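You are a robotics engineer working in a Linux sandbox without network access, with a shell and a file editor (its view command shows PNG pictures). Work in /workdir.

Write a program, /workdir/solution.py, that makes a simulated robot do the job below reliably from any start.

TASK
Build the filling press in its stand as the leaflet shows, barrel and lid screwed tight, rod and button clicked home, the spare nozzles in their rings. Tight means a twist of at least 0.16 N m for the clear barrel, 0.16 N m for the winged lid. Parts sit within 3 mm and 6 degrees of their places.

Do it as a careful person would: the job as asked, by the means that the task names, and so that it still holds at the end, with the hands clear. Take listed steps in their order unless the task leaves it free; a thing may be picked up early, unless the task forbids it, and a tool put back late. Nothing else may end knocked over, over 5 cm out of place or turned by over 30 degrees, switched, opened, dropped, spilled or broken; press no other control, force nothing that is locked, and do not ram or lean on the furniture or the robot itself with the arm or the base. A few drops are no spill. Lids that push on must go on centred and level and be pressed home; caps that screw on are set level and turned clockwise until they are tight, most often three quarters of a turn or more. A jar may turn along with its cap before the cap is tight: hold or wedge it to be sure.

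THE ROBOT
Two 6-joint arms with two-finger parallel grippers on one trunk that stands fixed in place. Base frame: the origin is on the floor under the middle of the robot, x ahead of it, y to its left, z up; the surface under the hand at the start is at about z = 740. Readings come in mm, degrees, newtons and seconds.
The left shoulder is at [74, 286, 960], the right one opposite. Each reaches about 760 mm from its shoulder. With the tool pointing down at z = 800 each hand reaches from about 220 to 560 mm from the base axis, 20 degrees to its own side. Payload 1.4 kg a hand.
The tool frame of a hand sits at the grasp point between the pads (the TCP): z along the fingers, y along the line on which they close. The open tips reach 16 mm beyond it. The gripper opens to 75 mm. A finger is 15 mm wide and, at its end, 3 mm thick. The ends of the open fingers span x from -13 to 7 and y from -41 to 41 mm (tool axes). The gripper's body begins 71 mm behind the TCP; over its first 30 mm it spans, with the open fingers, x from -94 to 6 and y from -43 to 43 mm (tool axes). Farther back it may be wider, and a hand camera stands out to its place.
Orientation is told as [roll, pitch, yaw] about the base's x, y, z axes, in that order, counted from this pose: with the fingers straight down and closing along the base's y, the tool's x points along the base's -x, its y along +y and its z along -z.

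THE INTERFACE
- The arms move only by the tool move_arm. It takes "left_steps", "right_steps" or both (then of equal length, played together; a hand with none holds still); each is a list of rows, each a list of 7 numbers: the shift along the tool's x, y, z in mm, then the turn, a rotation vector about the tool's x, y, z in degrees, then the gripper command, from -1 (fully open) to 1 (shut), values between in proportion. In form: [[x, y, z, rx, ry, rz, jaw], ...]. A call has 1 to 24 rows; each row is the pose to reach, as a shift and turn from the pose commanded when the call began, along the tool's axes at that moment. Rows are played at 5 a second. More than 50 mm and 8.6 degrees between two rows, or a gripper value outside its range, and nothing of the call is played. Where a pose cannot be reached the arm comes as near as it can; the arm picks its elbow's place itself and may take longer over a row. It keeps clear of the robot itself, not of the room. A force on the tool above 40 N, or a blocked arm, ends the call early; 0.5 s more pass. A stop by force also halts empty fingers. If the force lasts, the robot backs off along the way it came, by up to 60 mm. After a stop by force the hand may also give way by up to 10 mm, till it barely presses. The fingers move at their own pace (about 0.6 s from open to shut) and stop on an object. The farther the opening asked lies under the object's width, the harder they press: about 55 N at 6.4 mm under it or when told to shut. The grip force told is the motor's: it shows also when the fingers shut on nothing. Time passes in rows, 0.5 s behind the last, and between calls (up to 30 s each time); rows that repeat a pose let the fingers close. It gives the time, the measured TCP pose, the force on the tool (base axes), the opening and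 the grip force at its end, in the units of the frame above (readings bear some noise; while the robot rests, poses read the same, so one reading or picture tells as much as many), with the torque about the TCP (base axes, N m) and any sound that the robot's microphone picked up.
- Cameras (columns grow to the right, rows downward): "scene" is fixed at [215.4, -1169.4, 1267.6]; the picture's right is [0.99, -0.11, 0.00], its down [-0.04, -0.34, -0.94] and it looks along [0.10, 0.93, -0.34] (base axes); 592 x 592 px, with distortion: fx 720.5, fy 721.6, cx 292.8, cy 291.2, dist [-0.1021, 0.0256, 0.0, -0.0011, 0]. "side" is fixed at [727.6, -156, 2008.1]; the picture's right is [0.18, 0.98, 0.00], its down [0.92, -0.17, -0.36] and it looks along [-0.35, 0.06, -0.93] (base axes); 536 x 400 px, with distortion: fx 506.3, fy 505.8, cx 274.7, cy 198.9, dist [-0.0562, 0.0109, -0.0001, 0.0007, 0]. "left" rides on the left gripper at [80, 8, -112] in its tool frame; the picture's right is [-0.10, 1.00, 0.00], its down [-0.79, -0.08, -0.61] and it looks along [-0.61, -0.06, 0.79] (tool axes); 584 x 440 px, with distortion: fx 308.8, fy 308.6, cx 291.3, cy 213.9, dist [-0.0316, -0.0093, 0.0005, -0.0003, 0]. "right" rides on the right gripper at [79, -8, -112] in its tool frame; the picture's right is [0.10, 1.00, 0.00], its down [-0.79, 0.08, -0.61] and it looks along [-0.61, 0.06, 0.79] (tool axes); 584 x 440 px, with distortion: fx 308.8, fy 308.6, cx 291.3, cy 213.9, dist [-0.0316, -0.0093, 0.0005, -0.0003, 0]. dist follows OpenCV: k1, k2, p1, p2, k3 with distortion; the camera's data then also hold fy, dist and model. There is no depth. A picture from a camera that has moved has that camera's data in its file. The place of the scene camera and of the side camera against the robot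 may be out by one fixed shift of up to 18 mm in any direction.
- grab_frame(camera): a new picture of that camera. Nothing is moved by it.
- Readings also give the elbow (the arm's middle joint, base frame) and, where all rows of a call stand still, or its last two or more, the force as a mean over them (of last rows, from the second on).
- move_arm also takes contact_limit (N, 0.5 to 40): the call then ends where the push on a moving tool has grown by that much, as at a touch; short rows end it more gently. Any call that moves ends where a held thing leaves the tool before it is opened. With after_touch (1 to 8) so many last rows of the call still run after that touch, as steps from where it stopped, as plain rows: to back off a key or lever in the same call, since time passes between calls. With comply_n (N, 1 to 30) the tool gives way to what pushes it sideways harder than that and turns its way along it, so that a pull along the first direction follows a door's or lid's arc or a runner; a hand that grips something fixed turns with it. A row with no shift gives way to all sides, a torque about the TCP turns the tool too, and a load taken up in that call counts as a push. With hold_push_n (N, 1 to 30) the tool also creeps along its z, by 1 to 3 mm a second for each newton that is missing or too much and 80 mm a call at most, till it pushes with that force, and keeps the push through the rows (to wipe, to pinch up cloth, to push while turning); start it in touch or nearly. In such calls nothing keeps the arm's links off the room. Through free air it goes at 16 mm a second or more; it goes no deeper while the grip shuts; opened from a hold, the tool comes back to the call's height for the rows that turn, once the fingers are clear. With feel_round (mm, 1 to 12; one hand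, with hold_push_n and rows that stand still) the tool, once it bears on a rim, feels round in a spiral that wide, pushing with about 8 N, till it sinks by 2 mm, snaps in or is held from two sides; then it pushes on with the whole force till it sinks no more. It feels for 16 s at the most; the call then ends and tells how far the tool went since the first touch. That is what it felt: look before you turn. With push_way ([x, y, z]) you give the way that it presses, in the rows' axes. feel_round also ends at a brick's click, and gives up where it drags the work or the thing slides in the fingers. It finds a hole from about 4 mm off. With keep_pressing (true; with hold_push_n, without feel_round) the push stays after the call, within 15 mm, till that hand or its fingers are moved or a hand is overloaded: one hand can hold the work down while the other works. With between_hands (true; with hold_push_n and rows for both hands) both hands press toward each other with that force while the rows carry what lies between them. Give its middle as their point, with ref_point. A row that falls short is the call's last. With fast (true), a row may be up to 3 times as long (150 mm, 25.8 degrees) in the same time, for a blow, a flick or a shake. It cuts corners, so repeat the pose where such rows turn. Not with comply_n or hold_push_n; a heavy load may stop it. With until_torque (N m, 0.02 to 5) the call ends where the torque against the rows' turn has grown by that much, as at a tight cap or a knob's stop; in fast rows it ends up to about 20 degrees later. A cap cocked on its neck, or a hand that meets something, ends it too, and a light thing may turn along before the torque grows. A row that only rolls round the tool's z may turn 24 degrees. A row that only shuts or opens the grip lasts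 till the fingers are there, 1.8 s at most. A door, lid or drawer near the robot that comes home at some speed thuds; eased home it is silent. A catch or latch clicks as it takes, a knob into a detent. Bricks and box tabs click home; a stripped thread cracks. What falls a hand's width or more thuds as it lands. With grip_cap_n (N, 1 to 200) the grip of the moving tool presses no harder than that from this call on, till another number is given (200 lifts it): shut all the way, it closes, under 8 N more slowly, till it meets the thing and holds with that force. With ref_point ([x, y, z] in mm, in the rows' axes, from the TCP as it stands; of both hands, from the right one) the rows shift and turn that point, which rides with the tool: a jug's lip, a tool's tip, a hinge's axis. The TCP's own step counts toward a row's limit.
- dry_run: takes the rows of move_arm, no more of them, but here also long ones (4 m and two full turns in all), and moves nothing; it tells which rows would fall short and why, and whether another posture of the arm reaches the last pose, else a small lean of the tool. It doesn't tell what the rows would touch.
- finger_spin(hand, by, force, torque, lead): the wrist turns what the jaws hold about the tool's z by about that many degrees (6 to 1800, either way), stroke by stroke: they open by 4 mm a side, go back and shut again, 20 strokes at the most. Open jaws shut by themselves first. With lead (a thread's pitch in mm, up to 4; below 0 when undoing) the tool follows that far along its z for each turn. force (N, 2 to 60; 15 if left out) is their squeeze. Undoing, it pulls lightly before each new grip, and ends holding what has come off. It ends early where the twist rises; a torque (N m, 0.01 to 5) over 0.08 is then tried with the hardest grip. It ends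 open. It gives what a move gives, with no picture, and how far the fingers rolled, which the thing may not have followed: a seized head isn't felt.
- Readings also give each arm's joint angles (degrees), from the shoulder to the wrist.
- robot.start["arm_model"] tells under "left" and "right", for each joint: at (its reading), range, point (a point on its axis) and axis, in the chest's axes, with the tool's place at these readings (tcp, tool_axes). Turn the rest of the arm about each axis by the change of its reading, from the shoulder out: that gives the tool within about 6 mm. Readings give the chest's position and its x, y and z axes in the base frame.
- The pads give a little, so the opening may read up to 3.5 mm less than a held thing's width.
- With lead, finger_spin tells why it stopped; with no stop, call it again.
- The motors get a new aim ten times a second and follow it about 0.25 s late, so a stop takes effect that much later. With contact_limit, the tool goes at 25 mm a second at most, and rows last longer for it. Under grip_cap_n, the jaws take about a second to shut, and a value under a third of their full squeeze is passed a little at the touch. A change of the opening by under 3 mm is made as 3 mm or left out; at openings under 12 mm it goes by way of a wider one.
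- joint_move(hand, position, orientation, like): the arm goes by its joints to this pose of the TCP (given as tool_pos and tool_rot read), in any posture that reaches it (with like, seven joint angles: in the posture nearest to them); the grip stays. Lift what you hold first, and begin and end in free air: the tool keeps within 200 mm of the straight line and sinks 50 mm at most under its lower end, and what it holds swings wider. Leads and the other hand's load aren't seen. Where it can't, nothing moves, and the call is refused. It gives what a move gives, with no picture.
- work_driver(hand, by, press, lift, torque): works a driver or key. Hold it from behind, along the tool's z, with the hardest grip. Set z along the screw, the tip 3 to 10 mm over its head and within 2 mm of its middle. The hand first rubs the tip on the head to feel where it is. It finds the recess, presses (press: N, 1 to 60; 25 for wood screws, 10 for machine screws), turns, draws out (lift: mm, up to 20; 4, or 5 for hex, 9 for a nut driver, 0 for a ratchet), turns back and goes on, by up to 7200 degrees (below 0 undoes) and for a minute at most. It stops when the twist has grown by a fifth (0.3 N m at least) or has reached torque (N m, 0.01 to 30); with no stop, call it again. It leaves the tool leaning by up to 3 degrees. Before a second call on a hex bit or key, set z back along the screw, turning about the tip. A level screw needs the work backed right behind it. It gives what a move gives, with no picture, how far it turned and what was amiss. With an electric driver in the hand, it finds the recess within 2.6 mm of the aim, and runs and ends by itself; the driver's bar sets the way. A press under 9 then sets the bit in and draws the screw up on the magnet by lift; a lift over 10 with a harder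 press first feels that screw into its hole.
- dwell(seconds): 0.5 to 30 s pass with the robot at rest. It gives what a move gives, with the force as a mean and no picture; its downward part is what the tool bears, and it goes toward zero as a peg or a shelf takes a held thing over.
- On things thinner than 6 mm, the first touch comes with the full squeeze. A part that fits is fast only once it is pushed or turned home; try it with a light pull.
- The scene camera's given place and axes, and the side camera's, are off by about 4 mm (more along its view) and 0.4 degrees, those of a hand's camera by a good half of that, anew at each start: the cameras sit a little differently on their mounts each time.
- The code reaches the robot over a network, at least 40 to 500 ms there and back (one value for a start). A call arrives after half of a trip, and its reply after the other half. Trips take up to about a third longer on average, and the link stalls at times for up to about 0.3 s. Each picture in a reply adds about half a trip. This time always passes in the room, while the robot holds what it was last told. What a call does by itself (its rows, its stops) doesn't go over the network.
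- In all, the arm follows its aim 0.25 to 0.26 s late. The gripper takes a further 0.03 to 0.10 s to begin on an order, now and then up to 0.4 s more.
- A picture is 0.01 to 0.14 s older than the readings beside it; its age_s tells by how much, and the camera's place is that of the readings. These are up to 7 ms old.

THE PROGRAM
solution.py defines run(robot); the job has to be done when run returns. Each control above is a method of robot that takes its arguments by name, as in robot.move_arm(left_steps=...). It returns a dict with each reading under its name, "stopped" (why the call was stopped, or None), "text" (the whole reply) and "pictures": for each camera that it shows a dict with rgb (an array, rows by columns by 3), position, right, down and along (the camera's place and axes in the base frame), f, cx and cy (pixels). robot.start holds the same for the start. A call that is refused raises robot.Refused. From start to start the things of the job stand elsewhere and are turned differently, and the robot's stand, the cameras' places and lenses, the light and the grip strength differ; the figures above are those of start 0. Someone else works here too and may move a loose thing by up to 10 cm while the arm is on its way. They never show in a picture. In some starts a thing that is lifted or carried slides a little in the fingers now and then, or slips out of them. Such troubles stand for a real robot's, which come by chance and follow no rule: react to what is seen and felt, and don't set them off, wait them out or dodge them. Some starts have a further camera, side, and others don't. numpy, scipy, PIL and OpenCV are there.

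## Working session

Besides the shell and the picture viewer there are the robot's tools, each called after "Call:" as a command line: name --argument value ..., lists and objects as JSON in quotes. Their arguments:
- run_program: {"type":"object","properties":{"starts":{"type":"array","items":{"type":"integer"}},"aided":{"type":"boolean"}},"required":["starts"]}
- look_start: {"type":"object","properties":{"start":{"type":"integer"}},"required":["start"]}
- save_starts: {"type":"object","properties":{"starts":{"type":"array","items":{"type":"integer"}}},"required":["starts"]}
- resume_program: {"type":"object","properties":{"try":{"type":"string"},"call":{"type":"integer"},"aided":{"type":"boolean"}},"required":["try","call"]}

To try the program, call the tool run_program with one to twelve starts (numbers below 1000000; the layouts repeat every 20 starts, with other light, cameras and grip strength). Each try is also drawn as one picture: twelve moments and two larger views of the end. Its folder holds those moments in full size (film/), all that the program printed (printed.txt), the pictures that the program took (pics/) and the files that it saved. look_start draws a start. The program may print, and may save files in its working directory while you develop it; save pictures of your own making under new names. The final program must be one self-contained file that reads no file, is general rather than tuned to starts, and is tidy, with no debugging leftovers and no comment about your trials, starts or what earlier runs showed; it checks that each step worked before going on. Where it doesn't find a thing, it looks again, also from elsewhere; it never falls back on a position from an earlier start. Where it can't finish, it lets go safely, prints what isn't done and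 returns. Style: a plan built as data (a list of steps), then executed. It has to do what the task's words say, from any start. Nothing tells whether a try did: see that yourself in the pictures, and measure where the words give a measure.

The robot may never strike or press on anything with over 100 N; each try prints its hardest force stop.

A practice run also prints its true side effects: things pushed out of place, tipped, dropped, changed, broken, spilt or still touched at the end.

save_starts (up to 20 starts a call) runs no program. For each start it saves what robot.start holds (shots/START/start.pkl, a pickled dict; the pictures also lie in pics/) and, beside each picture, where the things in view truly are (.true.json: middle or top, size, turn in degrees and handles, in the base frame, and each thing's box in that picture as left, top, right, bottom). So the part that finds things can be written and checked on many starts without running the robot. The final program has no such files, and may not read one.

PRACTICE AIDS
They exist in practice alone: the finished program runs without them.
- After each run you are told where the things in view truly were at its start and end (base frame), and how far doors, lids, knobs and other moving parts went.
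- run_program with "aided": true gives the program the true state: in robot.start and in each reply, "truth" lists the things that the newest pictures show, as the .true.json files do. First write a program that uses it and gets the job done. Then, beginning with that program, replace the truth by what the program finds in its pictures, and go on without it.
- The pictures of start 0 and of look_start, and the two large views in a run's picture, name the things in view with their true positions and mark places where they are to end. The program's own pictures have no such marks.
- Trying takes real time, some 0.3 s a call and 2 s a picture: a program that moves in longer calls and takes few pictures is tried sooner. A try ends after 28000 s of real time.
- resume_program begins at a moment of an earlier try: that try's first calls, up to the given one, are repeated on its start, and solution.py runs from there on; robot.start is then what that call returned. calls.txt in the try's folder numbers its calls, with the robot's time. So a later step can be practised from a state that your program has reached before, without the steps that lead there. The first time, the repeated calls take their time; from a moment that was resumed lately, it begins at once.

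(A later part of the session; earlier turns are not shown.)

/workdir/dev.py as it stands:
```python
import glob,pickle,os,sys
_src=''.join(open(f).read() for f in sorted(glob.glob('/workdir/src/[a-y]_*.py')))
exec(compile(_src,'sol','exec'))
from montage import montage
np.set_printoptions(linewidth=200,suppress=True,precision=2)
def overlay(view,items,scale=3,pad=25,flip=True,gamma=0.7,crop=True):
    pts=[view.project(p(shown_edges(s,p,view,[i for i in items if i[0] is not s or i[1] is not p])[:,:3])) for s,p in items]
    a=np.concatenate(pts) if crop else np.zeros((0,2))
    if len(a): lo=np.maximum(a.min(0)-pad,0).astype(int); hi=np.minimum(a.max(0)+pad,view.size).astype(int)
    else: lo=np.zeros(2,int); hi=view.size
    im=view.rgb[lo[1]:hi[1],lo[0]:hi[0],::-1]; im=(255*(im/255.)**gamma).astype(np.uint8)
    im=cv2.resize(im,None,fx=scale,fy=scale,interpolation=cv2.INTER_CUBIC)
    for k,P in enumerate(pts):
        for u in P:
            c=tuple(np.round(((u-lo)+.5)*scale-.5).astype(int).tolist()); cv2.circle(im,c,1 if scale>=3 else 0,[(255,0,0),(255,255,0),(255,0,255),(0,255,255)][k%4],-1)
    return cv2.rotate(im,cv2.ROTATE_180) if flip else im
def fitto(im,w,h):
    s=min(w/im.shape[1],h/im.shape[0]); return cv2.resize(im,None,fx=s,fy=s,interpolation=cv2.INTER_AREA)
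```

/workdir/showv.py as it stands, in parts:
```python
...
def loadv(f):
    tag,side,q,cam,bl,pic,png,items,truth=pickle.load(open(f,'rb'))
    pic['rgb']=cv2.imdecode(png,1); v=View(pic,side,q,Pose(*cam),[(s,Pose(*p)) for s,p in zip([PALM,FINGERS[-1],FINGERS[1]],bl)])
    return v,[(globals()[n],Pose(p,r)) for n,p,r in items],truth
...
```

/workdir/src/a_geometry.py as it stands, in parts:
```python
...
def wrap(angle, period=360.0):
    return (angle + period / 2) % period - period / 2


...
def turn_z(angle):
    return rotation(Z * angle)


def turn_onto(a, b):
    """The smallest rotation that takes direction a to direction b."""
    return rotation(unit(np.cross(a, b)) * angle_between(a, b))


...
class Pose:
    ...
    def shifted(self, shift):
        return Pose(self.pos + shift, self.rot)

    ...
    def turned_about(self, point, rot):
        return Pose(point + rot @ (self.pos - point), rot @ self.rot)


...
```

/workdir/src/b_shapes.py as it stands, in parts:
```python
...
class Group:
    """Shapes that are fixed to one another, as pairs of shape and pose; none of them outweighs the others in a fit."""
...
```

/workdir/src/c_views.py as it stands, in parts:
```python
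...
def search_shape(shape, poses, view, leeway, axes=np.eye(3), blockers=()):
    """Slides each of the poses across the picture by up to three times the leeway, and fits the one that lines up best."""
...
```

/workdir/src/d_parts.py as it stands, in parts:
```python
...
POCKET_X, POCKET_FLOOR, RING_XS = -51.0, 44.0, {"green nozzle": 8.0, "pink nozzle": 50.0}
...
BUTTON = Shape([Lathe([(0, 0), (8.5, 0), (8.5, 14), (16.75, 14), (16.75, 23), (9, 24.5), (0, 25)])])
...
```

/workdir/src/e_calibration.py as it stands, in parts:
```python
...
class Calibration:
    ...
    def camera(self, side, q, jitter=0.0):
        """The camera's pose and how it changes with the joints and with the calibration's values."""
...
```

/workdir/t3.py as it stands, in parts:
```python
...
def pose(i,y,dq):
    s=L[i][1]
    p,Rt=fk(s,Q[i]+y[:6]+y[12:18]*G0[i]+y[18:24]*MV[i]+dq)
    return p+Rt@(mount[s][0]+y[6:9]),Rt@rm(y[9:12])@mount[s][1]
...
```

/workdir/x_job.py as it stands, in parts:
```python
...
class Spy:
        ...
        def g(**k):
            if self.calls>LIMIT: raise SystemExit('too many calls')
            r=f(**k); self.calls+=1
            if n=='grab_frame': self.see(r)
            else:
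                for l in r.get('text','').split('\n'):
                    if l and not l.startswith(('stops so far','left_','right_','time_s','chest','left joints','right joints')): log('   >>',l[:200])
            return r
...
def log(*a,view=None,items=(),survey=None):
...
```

```bash
cd /workdir; sed 's/  */ /g' runs/077_start135/log.txt | cut -c1-170 | head -70
```

```text
1179 ===== click_home button
1179 take button left tilt 45 12 False [441.41 5.42 740. ] to goal
1183 measure button 0.95 141 [ 1.1 0.44 -0.43 -0.03 0.06 -0. ] 0.95
1188 grip [ 0.06 0.04 -0.38] [-0.25 0.04 -0.67] 32.3
1191 in hand 0.75 121 [ 1.42 -0.31 -0.96 -0.04 -1.21 0.15]
1195 in hand 0.83 119 [ 1.33 -0.2 -0.67 -0.03 -1.06 0.12]
1199 glance 0 80
1199 measure stand 0.85 931 [-1.26 -0.57 -0.21 0.14 0.23 -0.22] 0.85
1199 refined 0.7 384 [ 0.46 2.45 -0.68]
1204 over at [ 0.2 -0.3 13.7] lean [-0.1 0.1] yaw -0.0 F [-0.1 0.2 0.5]
1205 touch at [ 1.1 1.9 10.7] lean [ 0.8 -0.2] yaw -0.1 F [ 0.4 0. -0.7]
1206 rocked at [ 1.3 0.7 10.9] lean [-0. -0.4] yaw -0.1 F [-0.2 0. -2.8]
1207 rocked at [-1.2 2. 10.8] lean [-0. -0.8] yaw 0.2 F [-0.8 -0.5 -2.6]
1208 rocked at [-0. 2.1 11.3] lean [ 0.4 -0.2] yaw 0.1 F [-0.6 0. -2.7]
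1212 in hand 0.88 120 [ 1.61 -0.2 -1.32 -0.01 -1.26 0.04]
1216 glance 0 80
1216 measure stand 0.82 939 [ 0.11 -0.17 -0.45 0.13 0.23 -0.17] 0.82
1216 refined 0.63 381 [-0.29 1.11 -0.8 ]
1222 over at [ 0.3 0.6 11. ] lean [-0.7 0.4] yaw -0.1 F [0.2 0.1 0.7]
1223 touch at [ 2. 4.4 10.4] lean [ 0.6 -0.3] yaw -0.1 F [ 0.3 -0.1 -0.4]
1224 rocked at [ 2.2 3.5 10.4] lean [-0.2 -0.3] yaw -0.2 F [-0.1 -0.1 -2.5]
1225 rocked at [ 1.5 2.9 10.4] lean [-0.1 -0.4] yaw -0.2 F [-0.2 -0.1 -2.7]
1226 rocked at [ 1.7 3.9 10.4] lean [-0.1 -0.4] yaw -0.0 F [-0.3 -0.1 -2.6]
1230 in hand 0.89 121 [ 1.66 -0.22 -1.51 -0.01 -1.42 0.04]
1234 glance 0 80
1234 measure stand 0.81 925 [-0.12 0.23 -0.52 0.11 0.21 0.03] 0.81
1234 refined 0.62 377 [-0.31 0.5 -0.5 ]
1239 over at [-0.6 -3.7 14.3] lean [-0.3 0.2] yaw -0.1 F [0.4 0.2 0. ]
1240 touch at [ 0.8 -0.7 11.2] lean [ 1. -0.4] yaw -0.0 F [ 0.3 0.1 -0.8]
1241 rocked at [ 0.5 -2.1 11.3] lean [-0.1 -0.5] yaw 0.0 F [-0.2 0.1 -2.8]
1242 rocked at [ 0.8 -2.4 10.5] lean [-0.4 -0.1] yaw -0.1 F [ 0.1 0.1 -2.5]
1243 rocked at [ 0.2 -1.7 10.7] lean [-0.1 0. ] yaw -0.0 F [ 0. 0.1 -2.7]
1247 in hand 0.88 120 [ 1.58 -0.24 -1.24 -0. -1.17 0.02]
1251 glance 0 80
1251 measure stand 0.79 877 [ 0.02 -0.05 -0.31 0.08 0.19 -0.14] 0.79
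1251 refined 0.61 377 [ 0.29 2.16 -0.69]
1259 over at [ 0.4 -0.4 12.8] lean [-0.3 0.1] yaw -0.1 F [-0. 0.2 0.5]
1260 touch at [ 2.3 3.7 11.1] lean [ 1.2 -0.6] yaw -0.1 F [-0.2 0.2 -0.4]
1261 rocked at [ 1.5 0.5 10.7] lean [-0. -0.1] yaw -0.2 F [-0.2 0.2 -2.6]
1262 rocked at [ 2.2 0.4 11.3] lean [ 0.2 -0.3] yaw -0.1 F [-0.1 0.4 -2.9]
1263 rocked at [-2.6 -3.1 3.4] lean [-1.3 0.8] yaw 0.3 F [-0.1 0.1 -1.9]
1264 down at [-3.4 -0.8 1.9] lean [0.2 0.3] yaw 0.4 F [-0.3 -0.1 -2.4]
1265 6 N at [ 5.5 4.3 -0.2] lean [ 0.5 -0.5] yaw 0.6 F [ 0.1 -0.3 -2.9]
1266 10 N at [ 9.7 3.8 -1.2] lean [-0.1 -0.6] yaw 1.3 F [-0.7 0.1 -2.6]
1267 14 N at [10.7 3.4 -1.4] lean [ 0.1 -0.2] yaw 1.6 F [ 0. 0.2 -2.8]
1268 17 N at [11.7 2.4 -1.1] lean [-0.3 -0. ] yaw 1.9 F [-0.2 0.1 -2.9]
1269 20 N at [11.8 1.6 -1. ] lean [-0.4 0. ] yaw 2.3 F [-0.1 0.3 -3. ]
1270 24 N at [12.1 2.8 -1.1] lean [0.1 0.2] yaw 2.6 F [ 0. -0.2 -3.1]
1272 TROUBLE the button does not click
1280 in hand 0.86 121 [ 1.73 -0.27 -1.56 -0.01 -1.03 0.06]
1284 glance 0 80
1284 measure stand 0.8 897 [ 0.65 -0.36 -0.84 0.31 0.15 0.27] 0.8
1284 refined 0.61 374 [-0.96 0.15 -0.97]
1289 over at [ 1.2 3.9 14.9] lean [-0.3 -0.1] yaw -0.2 F [ 0.5 -0.2 -0.2]
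1290 touch at [2.1 5.8 5.1] lean [ 0.5 -0. ] yaw 0.0 F [-0.4 0.4 0.1]
1291 down at [1. 4.8 0.6] lean [-0.5 0.1] yaw 0.2 F [-0.1 0. -2.3]
1292 6 N at [ 3.5 -8.5 -1.4] lean [-0.6 -0.2] yaw 0.1 F [-0.6 0.4 -2.5]
1293 10 N at [ 3.8 -7.2 -1.3] lean [0.6 0.1] yaw 0.1 F [ 0.6 -0.4 -3. ]
1294 14 N at [ 3.8 -7.9 -1.4] lean [0.2 0.1] yaw -0.0 F [ 0.2 -0.1 -2.7]
1295 17 N at [ 4.3 -9.2 -1.4] lean [-0.3 -0.1] yaw 0.0 F [-0.3 0.2 -2.8]
1296 20 N at [ 2.5 -9.4 -1.1] lean [0.3 0.1] yaw -0.2 F [ 0.5 0.1 -3. ]
1297 24 N at [ 1.8 -9.1 -1.9] lean [0.5 0.1] yaw -0.1 F [ 0.5 0.1 -2.8]
1299 TROUBLE the button does not click
1307 in hand 0.87 118 [ 1.83 -0.25 -1.57 0.02 0.28 -0.07]
1311 glance 0 80
1311 measure stand 0.8 897 [ 0.02 0.01 -0.67 0.28 0.13 0.06] 0.8
1311 refined 0.58 376 [-0.16 1.73 -0.91]
1317 over at [-1.4 -5.2 15.2] lean [-0.2 -0. ] yaw -0.1 F [ 0.2 -0.3 -0.4]
1318 touch at [-0.4 -1.4 9.5] lean [ 1. -0.5] yaw -0.1 F [-0.2 -0.3 -0.9]
1319 rocked at [-1.1 -4.5 2.3] lean [-0.5 0.1] yaw 0.2 F [-1. 0.6 -1.6]
```

```bash
cd /workdir && sed 's/  */ /g' runs/077_start135/log.txt | cut -c1-170 | tail -n +71; ls runs/077_start135/film runs/077_start135/pics | head -60; sed -n '84,125p' runs/077_start135/calls.txt | tr '\n' ';'; cat showv.py
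```

```text
1320 down at [-0.8 -2.4 1.9] lean [ 0.3 -0.4] yaw 0.1 F [-0.4 -0. -2.6]
1321 6 N at [-1.2 0.9 0.5] lean [-0.1 -0.2] yaw 0.0 F [ 0. 0.1 -3.1]
1322 >> heard: snap
1322 10 N at [-0.4 0.4 -0.6] lean [ 0. -0.1] yaw 0.2 F [-0.2 0.2 -2.7]
1331 glance 10 40
1331 measure stand 0.77 681 [-2.48 1.03 -1.91 0.27 0.13 -0.17] 0.77
1331 refined 0.5 318 [1.24 0.53 0.89]
1331 check button 0.92 143 [ 0.04 1.04 1.42 -0.32 -0.03 -0.11]
1331 truth ([576.0, 7.0, 924.0], [911.0, 936.0], -151.0, 0)
runs/077_start135/film:
00_0s.png
01_54s.png
02_138s.png
03_218s.png
04_347s.png
05_528s.png
06_723s.png
07_946s.png
08_1165s.png
09_1435s.png
10_1769s.png
11_2080s.png

runs/077_start135/pics:
1243_left.json
1243_left.png
1248_left.json
1248_left.png
1256_left.json
1256_left.png
1260_left.json
1260_left.png
1263_left.json
1263_left.png
1278_left.json
1278_left.png
1281_left.json
1281_left.png
1296_left.json
1296_left.png
1299_left.json
1299_left.png
1313_left.json
1313_left.png
1316_left.json
1316_left.png
1347_left.json
1347_left.png
1350_left.json
1350_left.png
1374_left.json
1374_left.png
1377_left.json
1377_left.png
1395_left.json
1395_left.png
1398_left.json
1398_left.png
84 139.4 s move_arm;85 141.6 s move_arm;86 142.7 s dwell;87 142.9 s grab_frame;88 145.6 s move_arm;89 146.4 s joint_move;90 147.5 s dwell;91 147.5 s grab_frame;92 149.1 s move_arm;93 150.0 s move_arm;94 151.0 s move_arm;95 152.0 s move_arm;96 153.3 s move_arm;97 154.3 s move_arm;98 156.1 s move_arm;99 157.3 s move_arm;100 159.2 s move_arm;101 160.3 s dwell;102 160.4 s grab_frame;103 162.4 s move_arm;104 163.2 s joint_move;105 164.2 s dwell;106 164.3 s grab_frame;107 165.9 s move_arm;108 167.3 s move_arm;109 168.3 s move_arm;110 169.7 s move_arm;111 171.8 s move_arm;112 172.9 s dwell;113 173.0 s grab_frame;114 175.5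 s move_arm;115 176.2 s joint_move;116 177.3 s dwell;117 177.4 s grab_frame;118 178.9 s move_arm;119 179.9 s move_arm;120 180.9 s move_arm;121 182.2 s move_arm;122 183.2 s move_arm;123 184.2 s move_arm;124 185.2 s move_arm;125 186.9 s move_arm;from dev import *
def loadv(f):
    tag,side,q,cam,bl,pic,png,items,truth=pickle.load(open(f,'rb'))
    pic['rgb']=cv2.imdecode(png,1); v=View(pic,side,q,Pose(*cam),[(s,Pose(*p)) for s,p in zip([PALM,FINGERS[-1],FINGERS[1]],bl)])
    return v,[(globals()[n],Pose(p,r)) for n,p,r in items],truth
if __name__=='__main__':
    d=sys.argv[1]; full=sys.argv[2]=='f'; ims=[]
    for k in sys.argv[3:]:
        for f in sorted(glob.glob(f'runs/{d}/v{k}*.pkl' if '_' in k else f'runs/{d}/v{k}_*.pkl'))[:1]:
            v,items,_=loadv(f); im=fitto(overlay(v,items,scale=2 if full else 3,crop=not full,pad=30),440 if full else 330,330)
            c=np.zeros((330,440 if full else 330,3),np.uint8); c[:im.shape[0],:im.shape[1]]=im[:330,:c.shape[1]]; cv2.putText(c,os.path.basename(f)[:-4],(3,12),0,.45,(255,255,255)); ims.append(c)
    n=3 if full else 4
    while len(ims)%n and len(ims)>n: ims.append(ims[0]*0)
    cv2.imwrite('v/s.png',np.vstack([np.hstack(ims[i:i+n]) for i in range(0,len(ims),n)]))
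```

View /workdir/runs/077_start135/film.png

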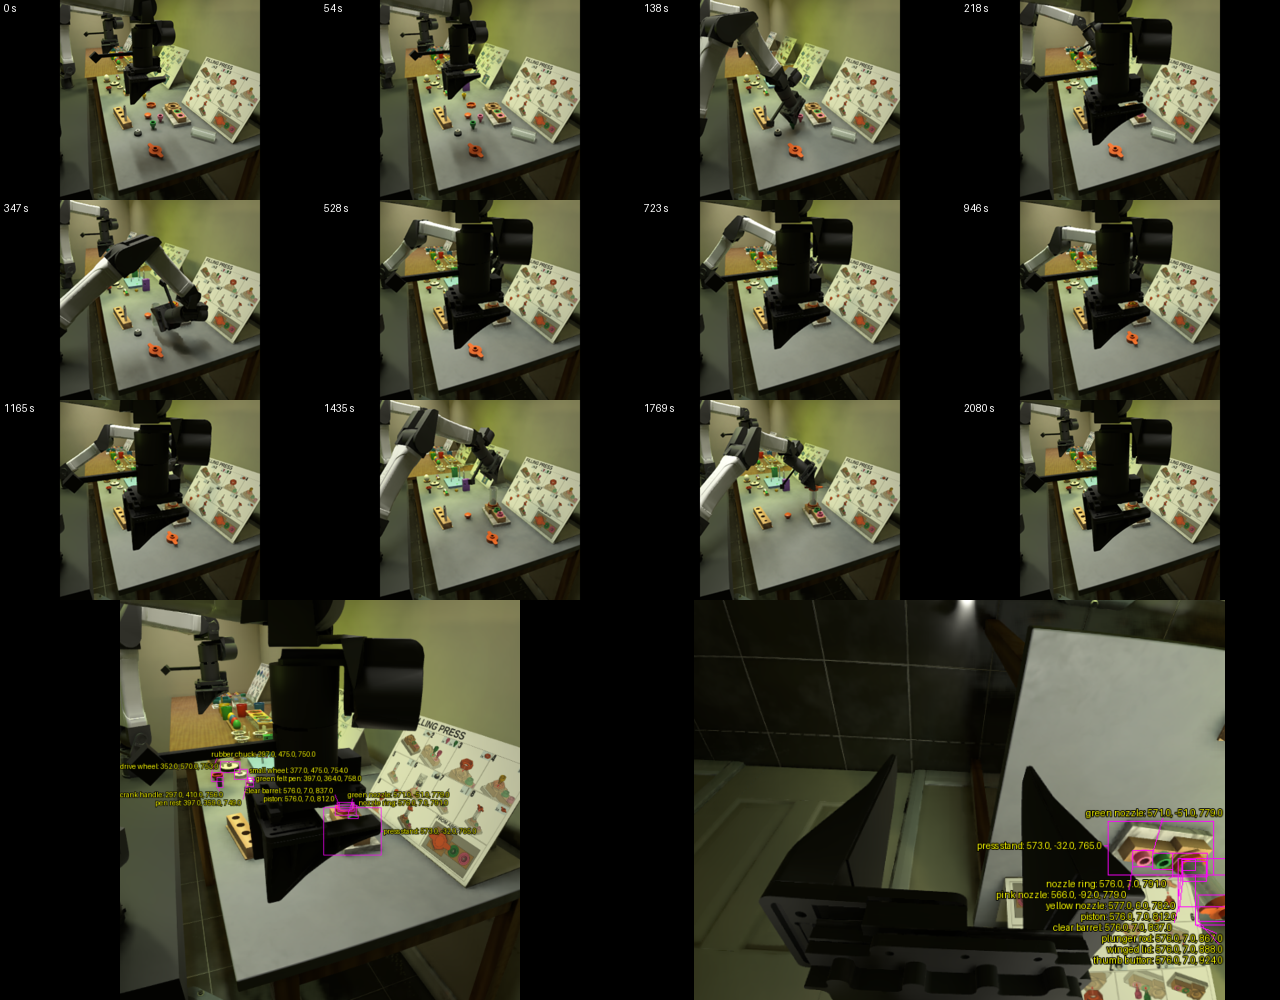

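```bash
cd /workdir && ls runs/077_start135/v*.pkl | head -12; python3 showv.py 077_start135 f 1195 1199_measure 1199_refined 1284_refined 1311_measure 1311_refined
```

```text
runs/077_start135/v1183_measure_button.pkl
runs/077_start135/v1191_hand_.pkl
runs/077_start135/v1195_hand_.pkl
runs/077_start135/v1199_measure_stand.pkl
runs/077_start135/v1199_refined_.pkl
runs/077_start135/v1212_hand_.pkl
runs/077_start135/v1216_measure_stand.pkl
runs/077_start135/v1216_refined_.pkl
runs/077_start135/v1230_hand_.pkl
runs/077_start135/v1234_measure_stand.pkl
runs/077_start135/v1234_refined_.pkl
runs/077_start135/v1247_hand_.pkl
```

View /workdir/v/s.png

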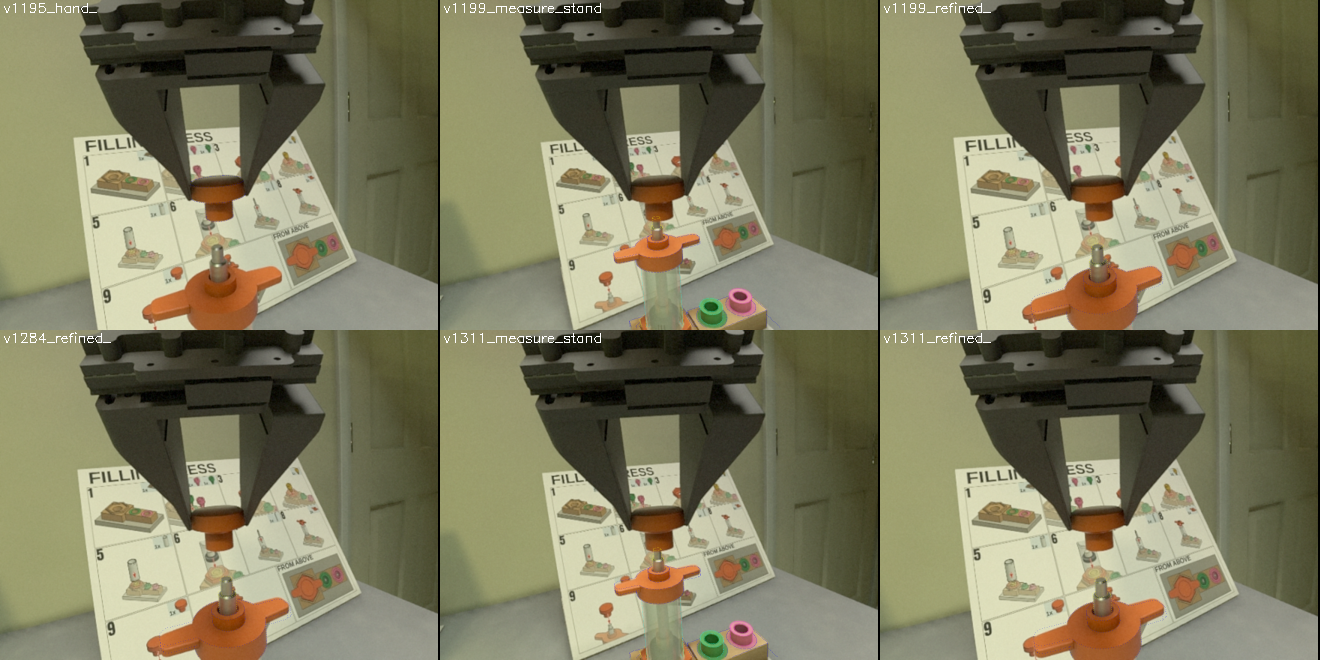

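```bash
cd /workdir && cat > t89.py <<'E'
from showv import *
ims=[]
for k in sys.argv[2:]:
    f=sorted(glob.glob(f'runs/{sys.argv[1]}/v{k}_refined*.pkl'))[0]; v,items,_=loadv(f)
    h=sorted(glob.glob(f'runs/{sys.argv[1]}/v{int(k)-4}_hand*.pkl'))[0]; _,it2,_=loadv(h)
    im=overlay(v,items+it2,scale=4,crop=False); H,W=im.shape[:2]
    ims.append(im[int(H*.5):,int(W*.3):int(W*.7)])
out=np.hstack(ims); cv2.imwrite('v/s.png',fitto(out,1800,900))
E
python3 t89.py 077_start135 1199 1284
```

```text
(no output)
```

View /workdir/v/s.png

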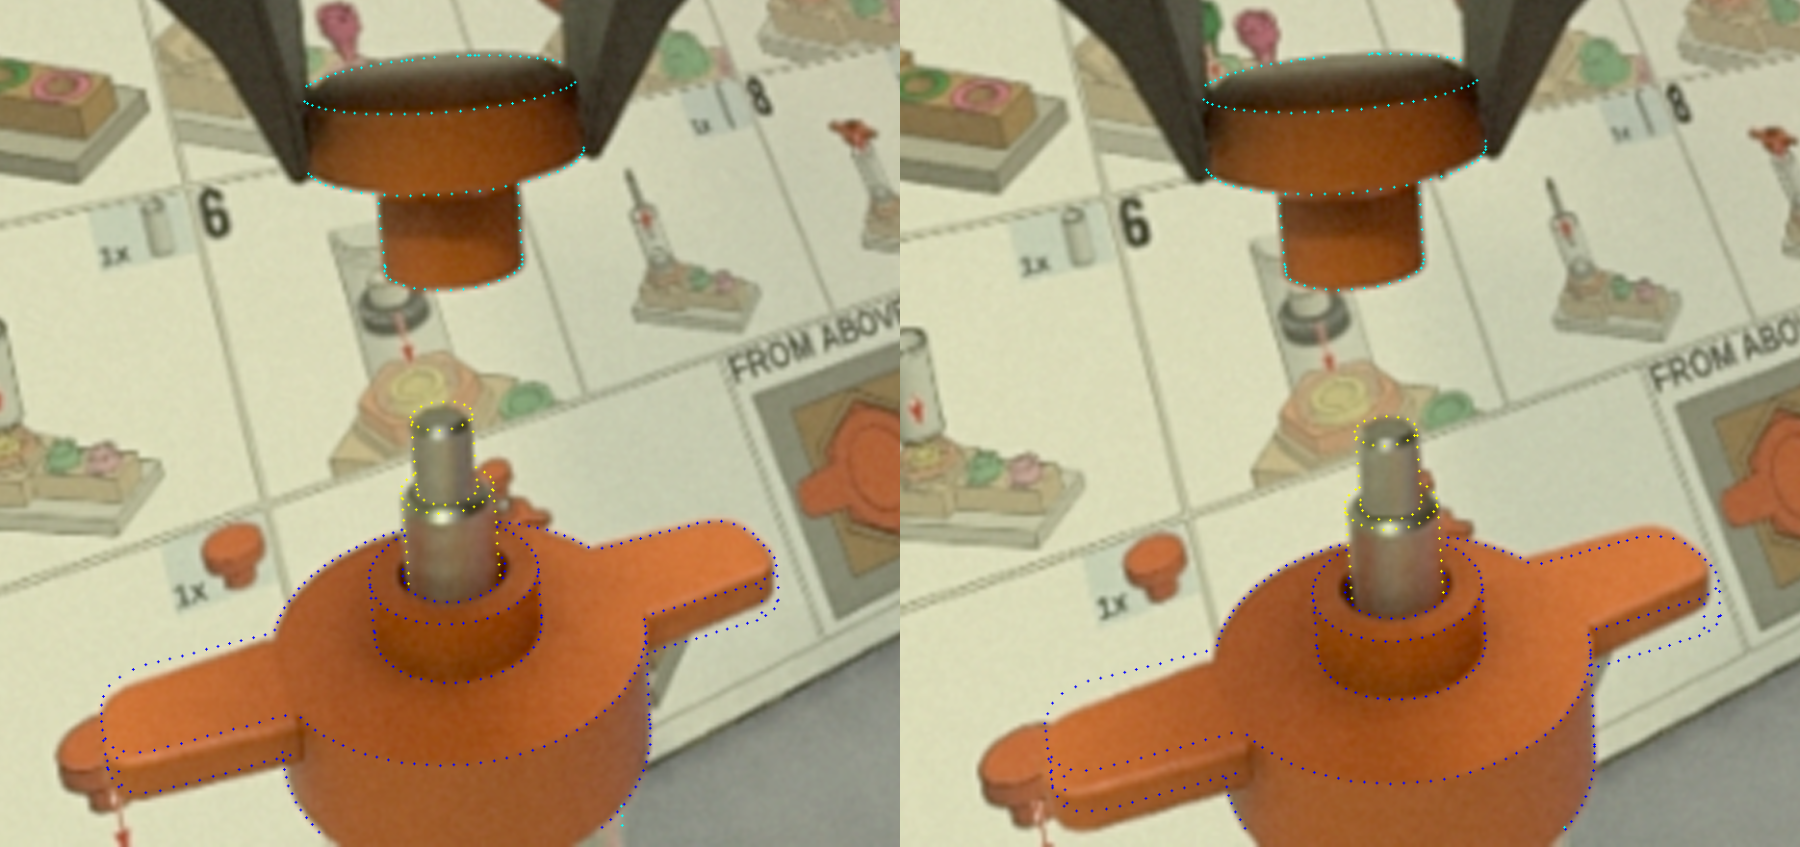

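```bash
cd /workdir && for d in runs/06[0-5]_start* runs/07[2-6]_start*; do [ -f $d/log.txt ] && awk -v d=$d '/check lid/{c=$0} /===== click_home button/{f=1} f&&/refined/&&!r{r=$0} f&&/ over at/{n++} END{if(f) print d, c,"|",r,"tries",n}' $d/log.txt | sed 's/  */ /g' | cut -c6-170; done; sed -n '/^def search_shape/,/^def [a-r]/p' src/c_views.py; sed -n '/^def fit_shape/,/^def /p' src/c_views.py
```

```text
060_start60 667 check lid 0.76 318 [ 0.64 0.39 -0.44 0.12 -0.08 0.75] | tries 1
060_start61 903 check lid 0.8 311 [ 1.57 1.19 -0.86 -0.03 0.97 0.99] | 960 refined 0.85 448 [ 0.23 -0.03 0.13] tries 1
060_start63 887 check lid 0.8 316 [ 1.87 -0.29 -0.66 0.09 0.74 1.36] | 942 refined 0.77 468 [ 0.29 1.03 -0.12] tries 1
060_start66 1228 check lid 0.78 317 [ 0.91 -0.41 -0.05 -0.19 0.68 1.11] | tries 1
060_start69 1039 check lid 0.81 319 [ 0.7 -0.42 0.06 0.15 0.22 1.29] | tries 1
061_start70 1067 check lid 0.8 313 [ 0.89 -1.17 -0.54 0.28 0.48 1.38] | 1099 refined 0.71 495 [-0.35 -0.35 -0.13] tries 1
061_start72 1699 check lid 0.77 317 [ 0.8 -0.38 -0.06 0.06 0.25 2.2 ] | 1720 refined 0.78 429 [ 0.85 -0.42 0.67] tries 1
062_start50 1134 check lid 0.73 313 [ 0.93 -1.25 -0.37 0.29 0.53 1.48] | 1164 refined 0.63 495 [-0.53 -0.63 -0.13] tries 1
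062_start57 1103 check lid 0.73 312 [ 1.19 -1.3 -0.71 0.52 0.62 1.52] | tries 1
064_start54 806 check lid 0.8 309 [ 0.92 1.08 -0.39 -0.27 0.58 1.71] | tries 1
064_start58 871 check lid 0.85 306 [ 0.74 0.8 0.36 -0.18 0.64 1.45] | 890 refined 0.74 343 [-0.83 -0.82 -0.31] tries 1
064_start68 570 check lid 0.84 330 [ 0.52 0.12 1. -0.05 0.22 1.53] | tries 1
064_start76 921 check lid 0.76 327 [ 1.24 -0.14 0.09 -0.07 0.36 1.57] | tries 1
065_start75 1143 check lid 0.8 313 [-1.32 1.09 0.24 0.5 0.17 0.83] | 1162 refined 0.77 342 [ 0.74 -2.43 -0.58] tries 3
065_start77 935 check lid 0.82 308 [ 1.11 -0.36 -0.44 0.13 0.82 1.1 ] | tries 1
065_start79 872 check lid 0.73 318 [ 0.67 -0.51 -0.97 0.12 0.47 0.85] | tries 1
065_start80 667 check lid 0.8 323 [ 0.56 0.5 -0.22 -0.06 0.34 1.9 ] | tries 1
065_start81 588 check lid 0.75 311 [ 0.11 -1.99 -1.17 0.6 -0.08 1.18] | 607 refined 0.85 459 [0.17 0.11 0.03] tries 1
065_start83 646 check lid 0.81 312 [ 0.51 -1.09 -1.08 0.22 0.49 1.09] | 666 refined 0.84 507 [ 0.11 0.34 -0.04] tries 1
072_start124 867 check lid 0.84 288 [ 2.03 -2.24 -0.31 -0.1 0.81 2.06] | 887 refined 0.62 350 [0.67 1.09 0.16] tries 1
072_start144 1032 check lid 0.82 299 [ 2.43 0.45 -0.64 0.06 0.82 2.86] | 1051 refined 0.37 381 [ 2.24 -0.36 2.27] tries 1
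076_start105 721 check lid 0.82 299 [ 1.52 -1.35 -1.03 -0.1 0.79 -0.16] | 741 refined 0.84 326 [-0.76 -1.24 -1.38] tries 1
076_start135 1179 check lid 0.83 302 [ 1.07 1.25 1.24 -0.41 0.79 1.68] | 1199 refined 0.68 375 [ 0.96 3.11 -0.49] tries 12
076_start155 1168 check lid 0.84 295 [-1.61 2.73 -0.47 -0.19 0.06 1.58] | 1188 refined 0.78 318 [-1.29 0.28 -0.87] tries 1
076_start204 977 check lid 0.94 284 [ 0.64 0.34 0.36 -0.24 0.51 1.63] | 997 refined 0.78 335 [ 0.08 -0.23 0.15] tries 1
076_start224 994 check lid 0.89 295 [ 2.42 -2.29 -0.73 0.03 0.74 1.1 ] | 1013 refined 0.68 356 [0.48 0.93 0.04] tries 1
076_start244 889 check lid 0.88 183 [-1.27 3.29 1.13 -0.07 0.06 1.32] | 909 refined 0.55 363 [ 0.2 -0.18 0.29] tries 4
def search_shape(shape, poses, view, leeway, axes=np.eye(3), blockers=()):
    """Slides each of the poses across the picture by up to three times the leeway, and fits the one that lines up best."""
    spread = axes @ np.diag(np.square(leeway[:3])) @ axes.T
    edges = shown_edges(shape, poses[len(poses) // 2], view, blockers)
    sight = poses[len(poses) // 2](edges[:, :3].mean(0) if len(edges) else shape.centre) - view.camera.pos
    across = np.linalg.svd(sight[None])[2][1:]
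    slides = grid(3 * max(leeway[:3]), 1.2 * length(sight) / view.focal[0])[:, :2]
    shifts = slides @ np.linalg.solve(across @ spread @ across.T, across @ spread)
    unlikely = (shifts @ np.linalg.inv(spread) * shifts).sum(1) / 9
    shifts, unlikely = shifts[unlikely <= 1], unlikely[unlikely <= 1]
    best, score = poses[0], -np.inf
    for pose in poses:
        scores = shift_scores(shape, pose, view, shifts, blockers) - 0.06 * unlikely
        if scores.max() > score:
            best, score = pose.shifted(shifts[scores.argmax()]), scores.max()
    return fit_shape(shape, best, [view], leeway, axes, blockers, reach=2.5)


def fit_shape(shape, pose, views, leeway, axes=np.eye(3), blockers=(), reach=4.0):
    """Moves the shape onto the edges in the views.

    leeway tells how far it may lie from the pose along and about the given axes.
    """
    prior, frame = pose, block_diag(axes, axes)
    stiffness = frame @ np.diag(1 / np.square(leeway)) @ frame.T
    fit, shown = Fit(pose), []
    for k, radius in enumerate(np.r_[np.geomspace(reach, 1.5, 5), 1.5, 1.5]):
        if k in (0, 3):
            shown = [(view, shown_edges(shape, pose, view, blockers)) for view in views]
            shown = [(view, edges) for view, edges in shown if len(edges) >= 8]
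        if not shown:
            return Fit(pose)
        normal, slope, found = stiffness.copy(), stiffness @ pose.step_to(prior), []
        for view, edges in shown:
            pixels, normals = view.trace(edges, pose)
            offset, weight = view.nearest_edges(pixels, normals, radius)
            found.append((weight > 0) & (abs(offset) < 1.0))
            points = pose(edges[:, :3])
            pull = np.stack([((view.project(points + 0.1 * axis) - pixels) * normals).sum(1) * 10 for axis in (X, Y, Z)], 1)
            rows = np.c_[pull, np.radians(np.cross(points - pose.pos, pull))]
            weight = weight / (1 + (offset / (0.4 * radius)) ** 2) / max(1.0, len(edges) / 200)
            normal += rows.T @ (rows * weight[:, None])
            slope += rows.T @ (offset * weight)
        pose = pose.moved(np.linalg.solve(normal, slope))
        found = np.concatenate(found)
        fit = Fit(pose, float(found.mean()), len(found), normal - stiffness)
    return fit


def search_shape(shape, poses, view, leeway, axes=np.eye(3), blockers=()):
```

```bash
cd /workdir && cat > t90.py <<'E'
from showv import *
import re
for f in sorted(glob.glob('runs/0[67]*_start*/log.txt')):
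    run=f.split('/')[1]; on=False; n=0
    for l in open(f):
        if '=====' in l: on='button' in l
        m=re.match(r'(\d+) +refined ([\d.]+) \d+ \[([^\]]*)\]',l)
        if on and m and n<3:
            n+=1; g=glob.glob(f'runs/{run}/v{m[1]}_refined*')
            if not g: continue
            v,items,_=loadv(g[0]); step=np.array(m[3].split(),float)
            if any(s is BUTTON for s,_ in items): continue
            st=items[0][1]; grp=Group([(s,st.inverse*p) for s,p in items]); pose=st.shifted(-step)
            h=sorted(glob.glob(f'runs/{run}/v{int(m[1])-4}_hand*'))
            if h: v.blockers+=loadv(h[0])[1]
            top=[POCKET_X,0,120]; sight=turn_onto(Z,pose(top)-v.camera.pos)
            a=search_shape(grp,[pose],v,(1.2,1.2,.1,.01,.01,.01),sight)
            b=search_shape(grp,[pose.turned_about(pose(top),turn_z(t)) for t in range(-6,7,2)],v,(1.2,1.2,.1,.01,.01,.01),sight)
            print(run,m[1],m[2],step,'|',round(a.match,2),a.pose(top)-pose(top),'|',round(b.match,2),b.pose(top)-pose(top),round(wrap(b.pose.yaw-pose.yaw)))
E
python3 t90.py
```

```text
060_start61 960 0.85 [ 0.23 -0.03  0.13] | 0.85 [ 0.23 -0.03  0.13] | 0.85 [ 0.23 -0.03  0.13] 0
060_start61 979 0.72 [0.77 0.04 0.45] | 0.72 [0.77 0.04 0.45] | 0.75 [0.74 0.03 0.44] 2
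060_start63 942 0.77 [ 0.29  1.03 -0.12] | 0.77 [ 0.29  1.03 -0.12] | 0.77 [ 0.29  1.03 -0.12] 0
060_start63 962 0.6 [ 0.08  0.68 -0.15] | 0.6 [ 0.08  0.68 -0.15] | 0.7 [ 0.09  0.67 -0.15] 2
061_start70 1099 0.71 [-0.35 -0.35 -0.13] | 0.71 [-0.35 -0.35 -0.13] | 0.71 [-0.35 -0.35 -0.13] 0
061_start72 1720 0.78 [ 0.85 -0.42  0.67] | 0.78 [ 0.85 -0.42  0.67] | 0.78 [ 0.85 -0.42  0.67] 0
061_start72 1736 0.6 [ 0.74 -0.15  0.52] | 0.6 [ 0.74 -0.15  0.52] | 0.73 [ 0.69 -0.13  0.47] 4
062_start50 1164 0.63 [-0.53 -0.63 -0.13] | 0.63 [-0.53 -0.63 -0.13] | 0.63 [-0.53 -0.63 -0.13] 0
064_start58 890 0.74 [-0.83 -0.82 -0.31] | 0.73 [-0.83 -0.82 -0.31] | 0.71 [-0.93 -0.82 -0.41] 2
064_start58 907 0.65 [-0.35 -0.29 -0.16] | 0.64 [-0.35 -0.3  -0.16] | 0.7 [-0.45 -0.19 -0.31] 2
065_start75 1162 0.77 [ 0.74 -2.43 -0.58] | 0.77 [ 0.74 -2.43 -0.58] | 0.77 [ 0.74 -2.43 -0.58] 0
065_start75 1181 0.72 [ 0.49 -2.37 -0.76] | 0.72 [ 0.5  -2.37 -0.77] | 0.72 [ 0.5  -2.37 -0.77] 0
065_start75 1197 0.71 [ 0.01 -1.19 -0.61] | 0.71 [ 0.01 -1.19 -0.61] | 0.83 [-0.02 -1.19 -0.65] 2
065_start81 607 0.85 [0.17 0.11 0.03] | 0.85 [0.17 0.11 0.03] | 0.85 [0.17 0.11 0.03] 0
065_start81 626 0.7 [1.18 0.86 0.34] | 0.7 [1.18 0.86 0.34] | 0.71 [1.12 0.86 0.3 ] 2
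065_start83 666 0.84 [ 0.11  0.34 -0.04] | 0.84 [ 0.11  0.34 -0.04] | 0.84 [ 0.11  0.34 -0.04] 0
065_start83 685 0.73 [0.56 1.34 0.  ] | 0.73 [0.56 1.34 0.  ] | 0.73 [0.56 1.34 0.  ] 0
072_start124 887 0.62 [0.67 1.09 0.16] | 0.61 [0.67 1.09 0.16] | 0.66 [ 0.44  1.01 -0.08] 2
072_start124 908 0.55 [0.31 0.   0.29] | 0.55 [ 0.31 -0.    0.29] | 0.56 [0.08 0.04 0.02] 2
072_start144 1051 0.37 [ 2.24 -0.36  2.27] | 0.36 [ 2.23 -0.35  2.26] | 0.47 [ 2.82 -0.58  2.88] 6
072_start144 1070 0.34 [-0.25 -1.36  0.39] | 0.34 [-0.25 -1.36  0.39] | 0.38 [-0.37 -1.14  0.14] 6
076_start105 741 0.84 [-0.76 -1.24 -1.38] | 0.84 [-0.76 -1.24 -1.39] | 0.84 [-0.76 -1.24 -1.39] 0
076_start105 760 0.76 [ 0.35 -1.13 -0.38] | 0.76 [ 0.35 -1.13 -0.39] | 0.76 [ 0.35 -1.13 -0.39] 0
076_start135 1199 0.68 [ 0.96  3.11 -0.49] | 0.68 [ 0.96  3.11 -0.49] | 0.74 [ 0.91  3.13 -0.56] 2
076_start135 1217 0.63 [-0.65  0.93 -1.04] | 0.62 [-0.65  0.93 -1.04] | 0.74 [-0.67  0.96 -1.08] 2
076_start135 1234 0.62 [-0.47  0.78 -0.78] | 0.62 [-0.47  0.78 -0.78] | 0.8 [-0.52  0.81 -0.85] 4
076_start155 1188 0.78 [-1.29  0.28 -0.87] | 0.78 [-1.29  0.28 -0.87] | 0.85 [-1.23  0.25 -0.85] 2
076_start155 1209 0.74 [-1.46  1.54 -0.04] | 0.74 [-1.46  1.54 -0.04] | 0.74 [-1.46  1.54 -0.04] 0
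076_start204 997 0.78 [ 0.08 -0.23  0.15] | 0.77 [ 0.08 -0.23  0.15] | 0.77 [-0.01 -0.28  0.05] 2
076_start204 1012 0.56 [-0.44 -1.37  0.11] | 0.56 [-0.44 -1.38  0.11] | 0.58 [-0.63 -1.21 -0.16] 2
076_start224 1013 0.68 [0.48 0.93 0.04] | 0.68 [0.48 0.93 0.04] | 0.64 [0.4  0.82 0.  ] 2
076_start224 1034 0.64 [0.4  0.27 0.28] | 0.64 [0.41 0.26 0.28] | 0.6 [0.24 0.25 0.13] 2
076_start244 909 0.55 [ 0.2  -0.18  0.29] | 0.55 [ 0.2  -0.18  0.29] | 0.74 [ 0.14 -0.17  0.21] 6
076_start244 927 0.53 [-0.75 -2.21  0.44] | 0.53 [-0.75 -2.21  0.43] | 0.7 [-0.79 -2.17  0.33] 6
076_start244 944 0.54 [-0.2  -1.01  0.31] | 0.54 [-0.2  -1.01  0.31] | 0.67 [-0.19 -1.02  0.31] 6
077_start135 1199 0.7 [ 0.46  2.45 -0.68] | 0.7 [ 0.46  2.45 -0.68] | 0.76 [ 0.4   2.44 -0.76] 2
077_start135 1216 0.63 [-0.29  1.11 -0.8 ] | 0.63 [-0.29  1.11 -0.8 ] | 0.79 [-0.35  1.11 -0.87] 4
077_start135 1234 0.62 [-0.31  0.5  -0.5 ] | 0.61 [-0.31  0.5  -0.5 ] | 0.8 [-0.35  0.54 -0.55] 4
```

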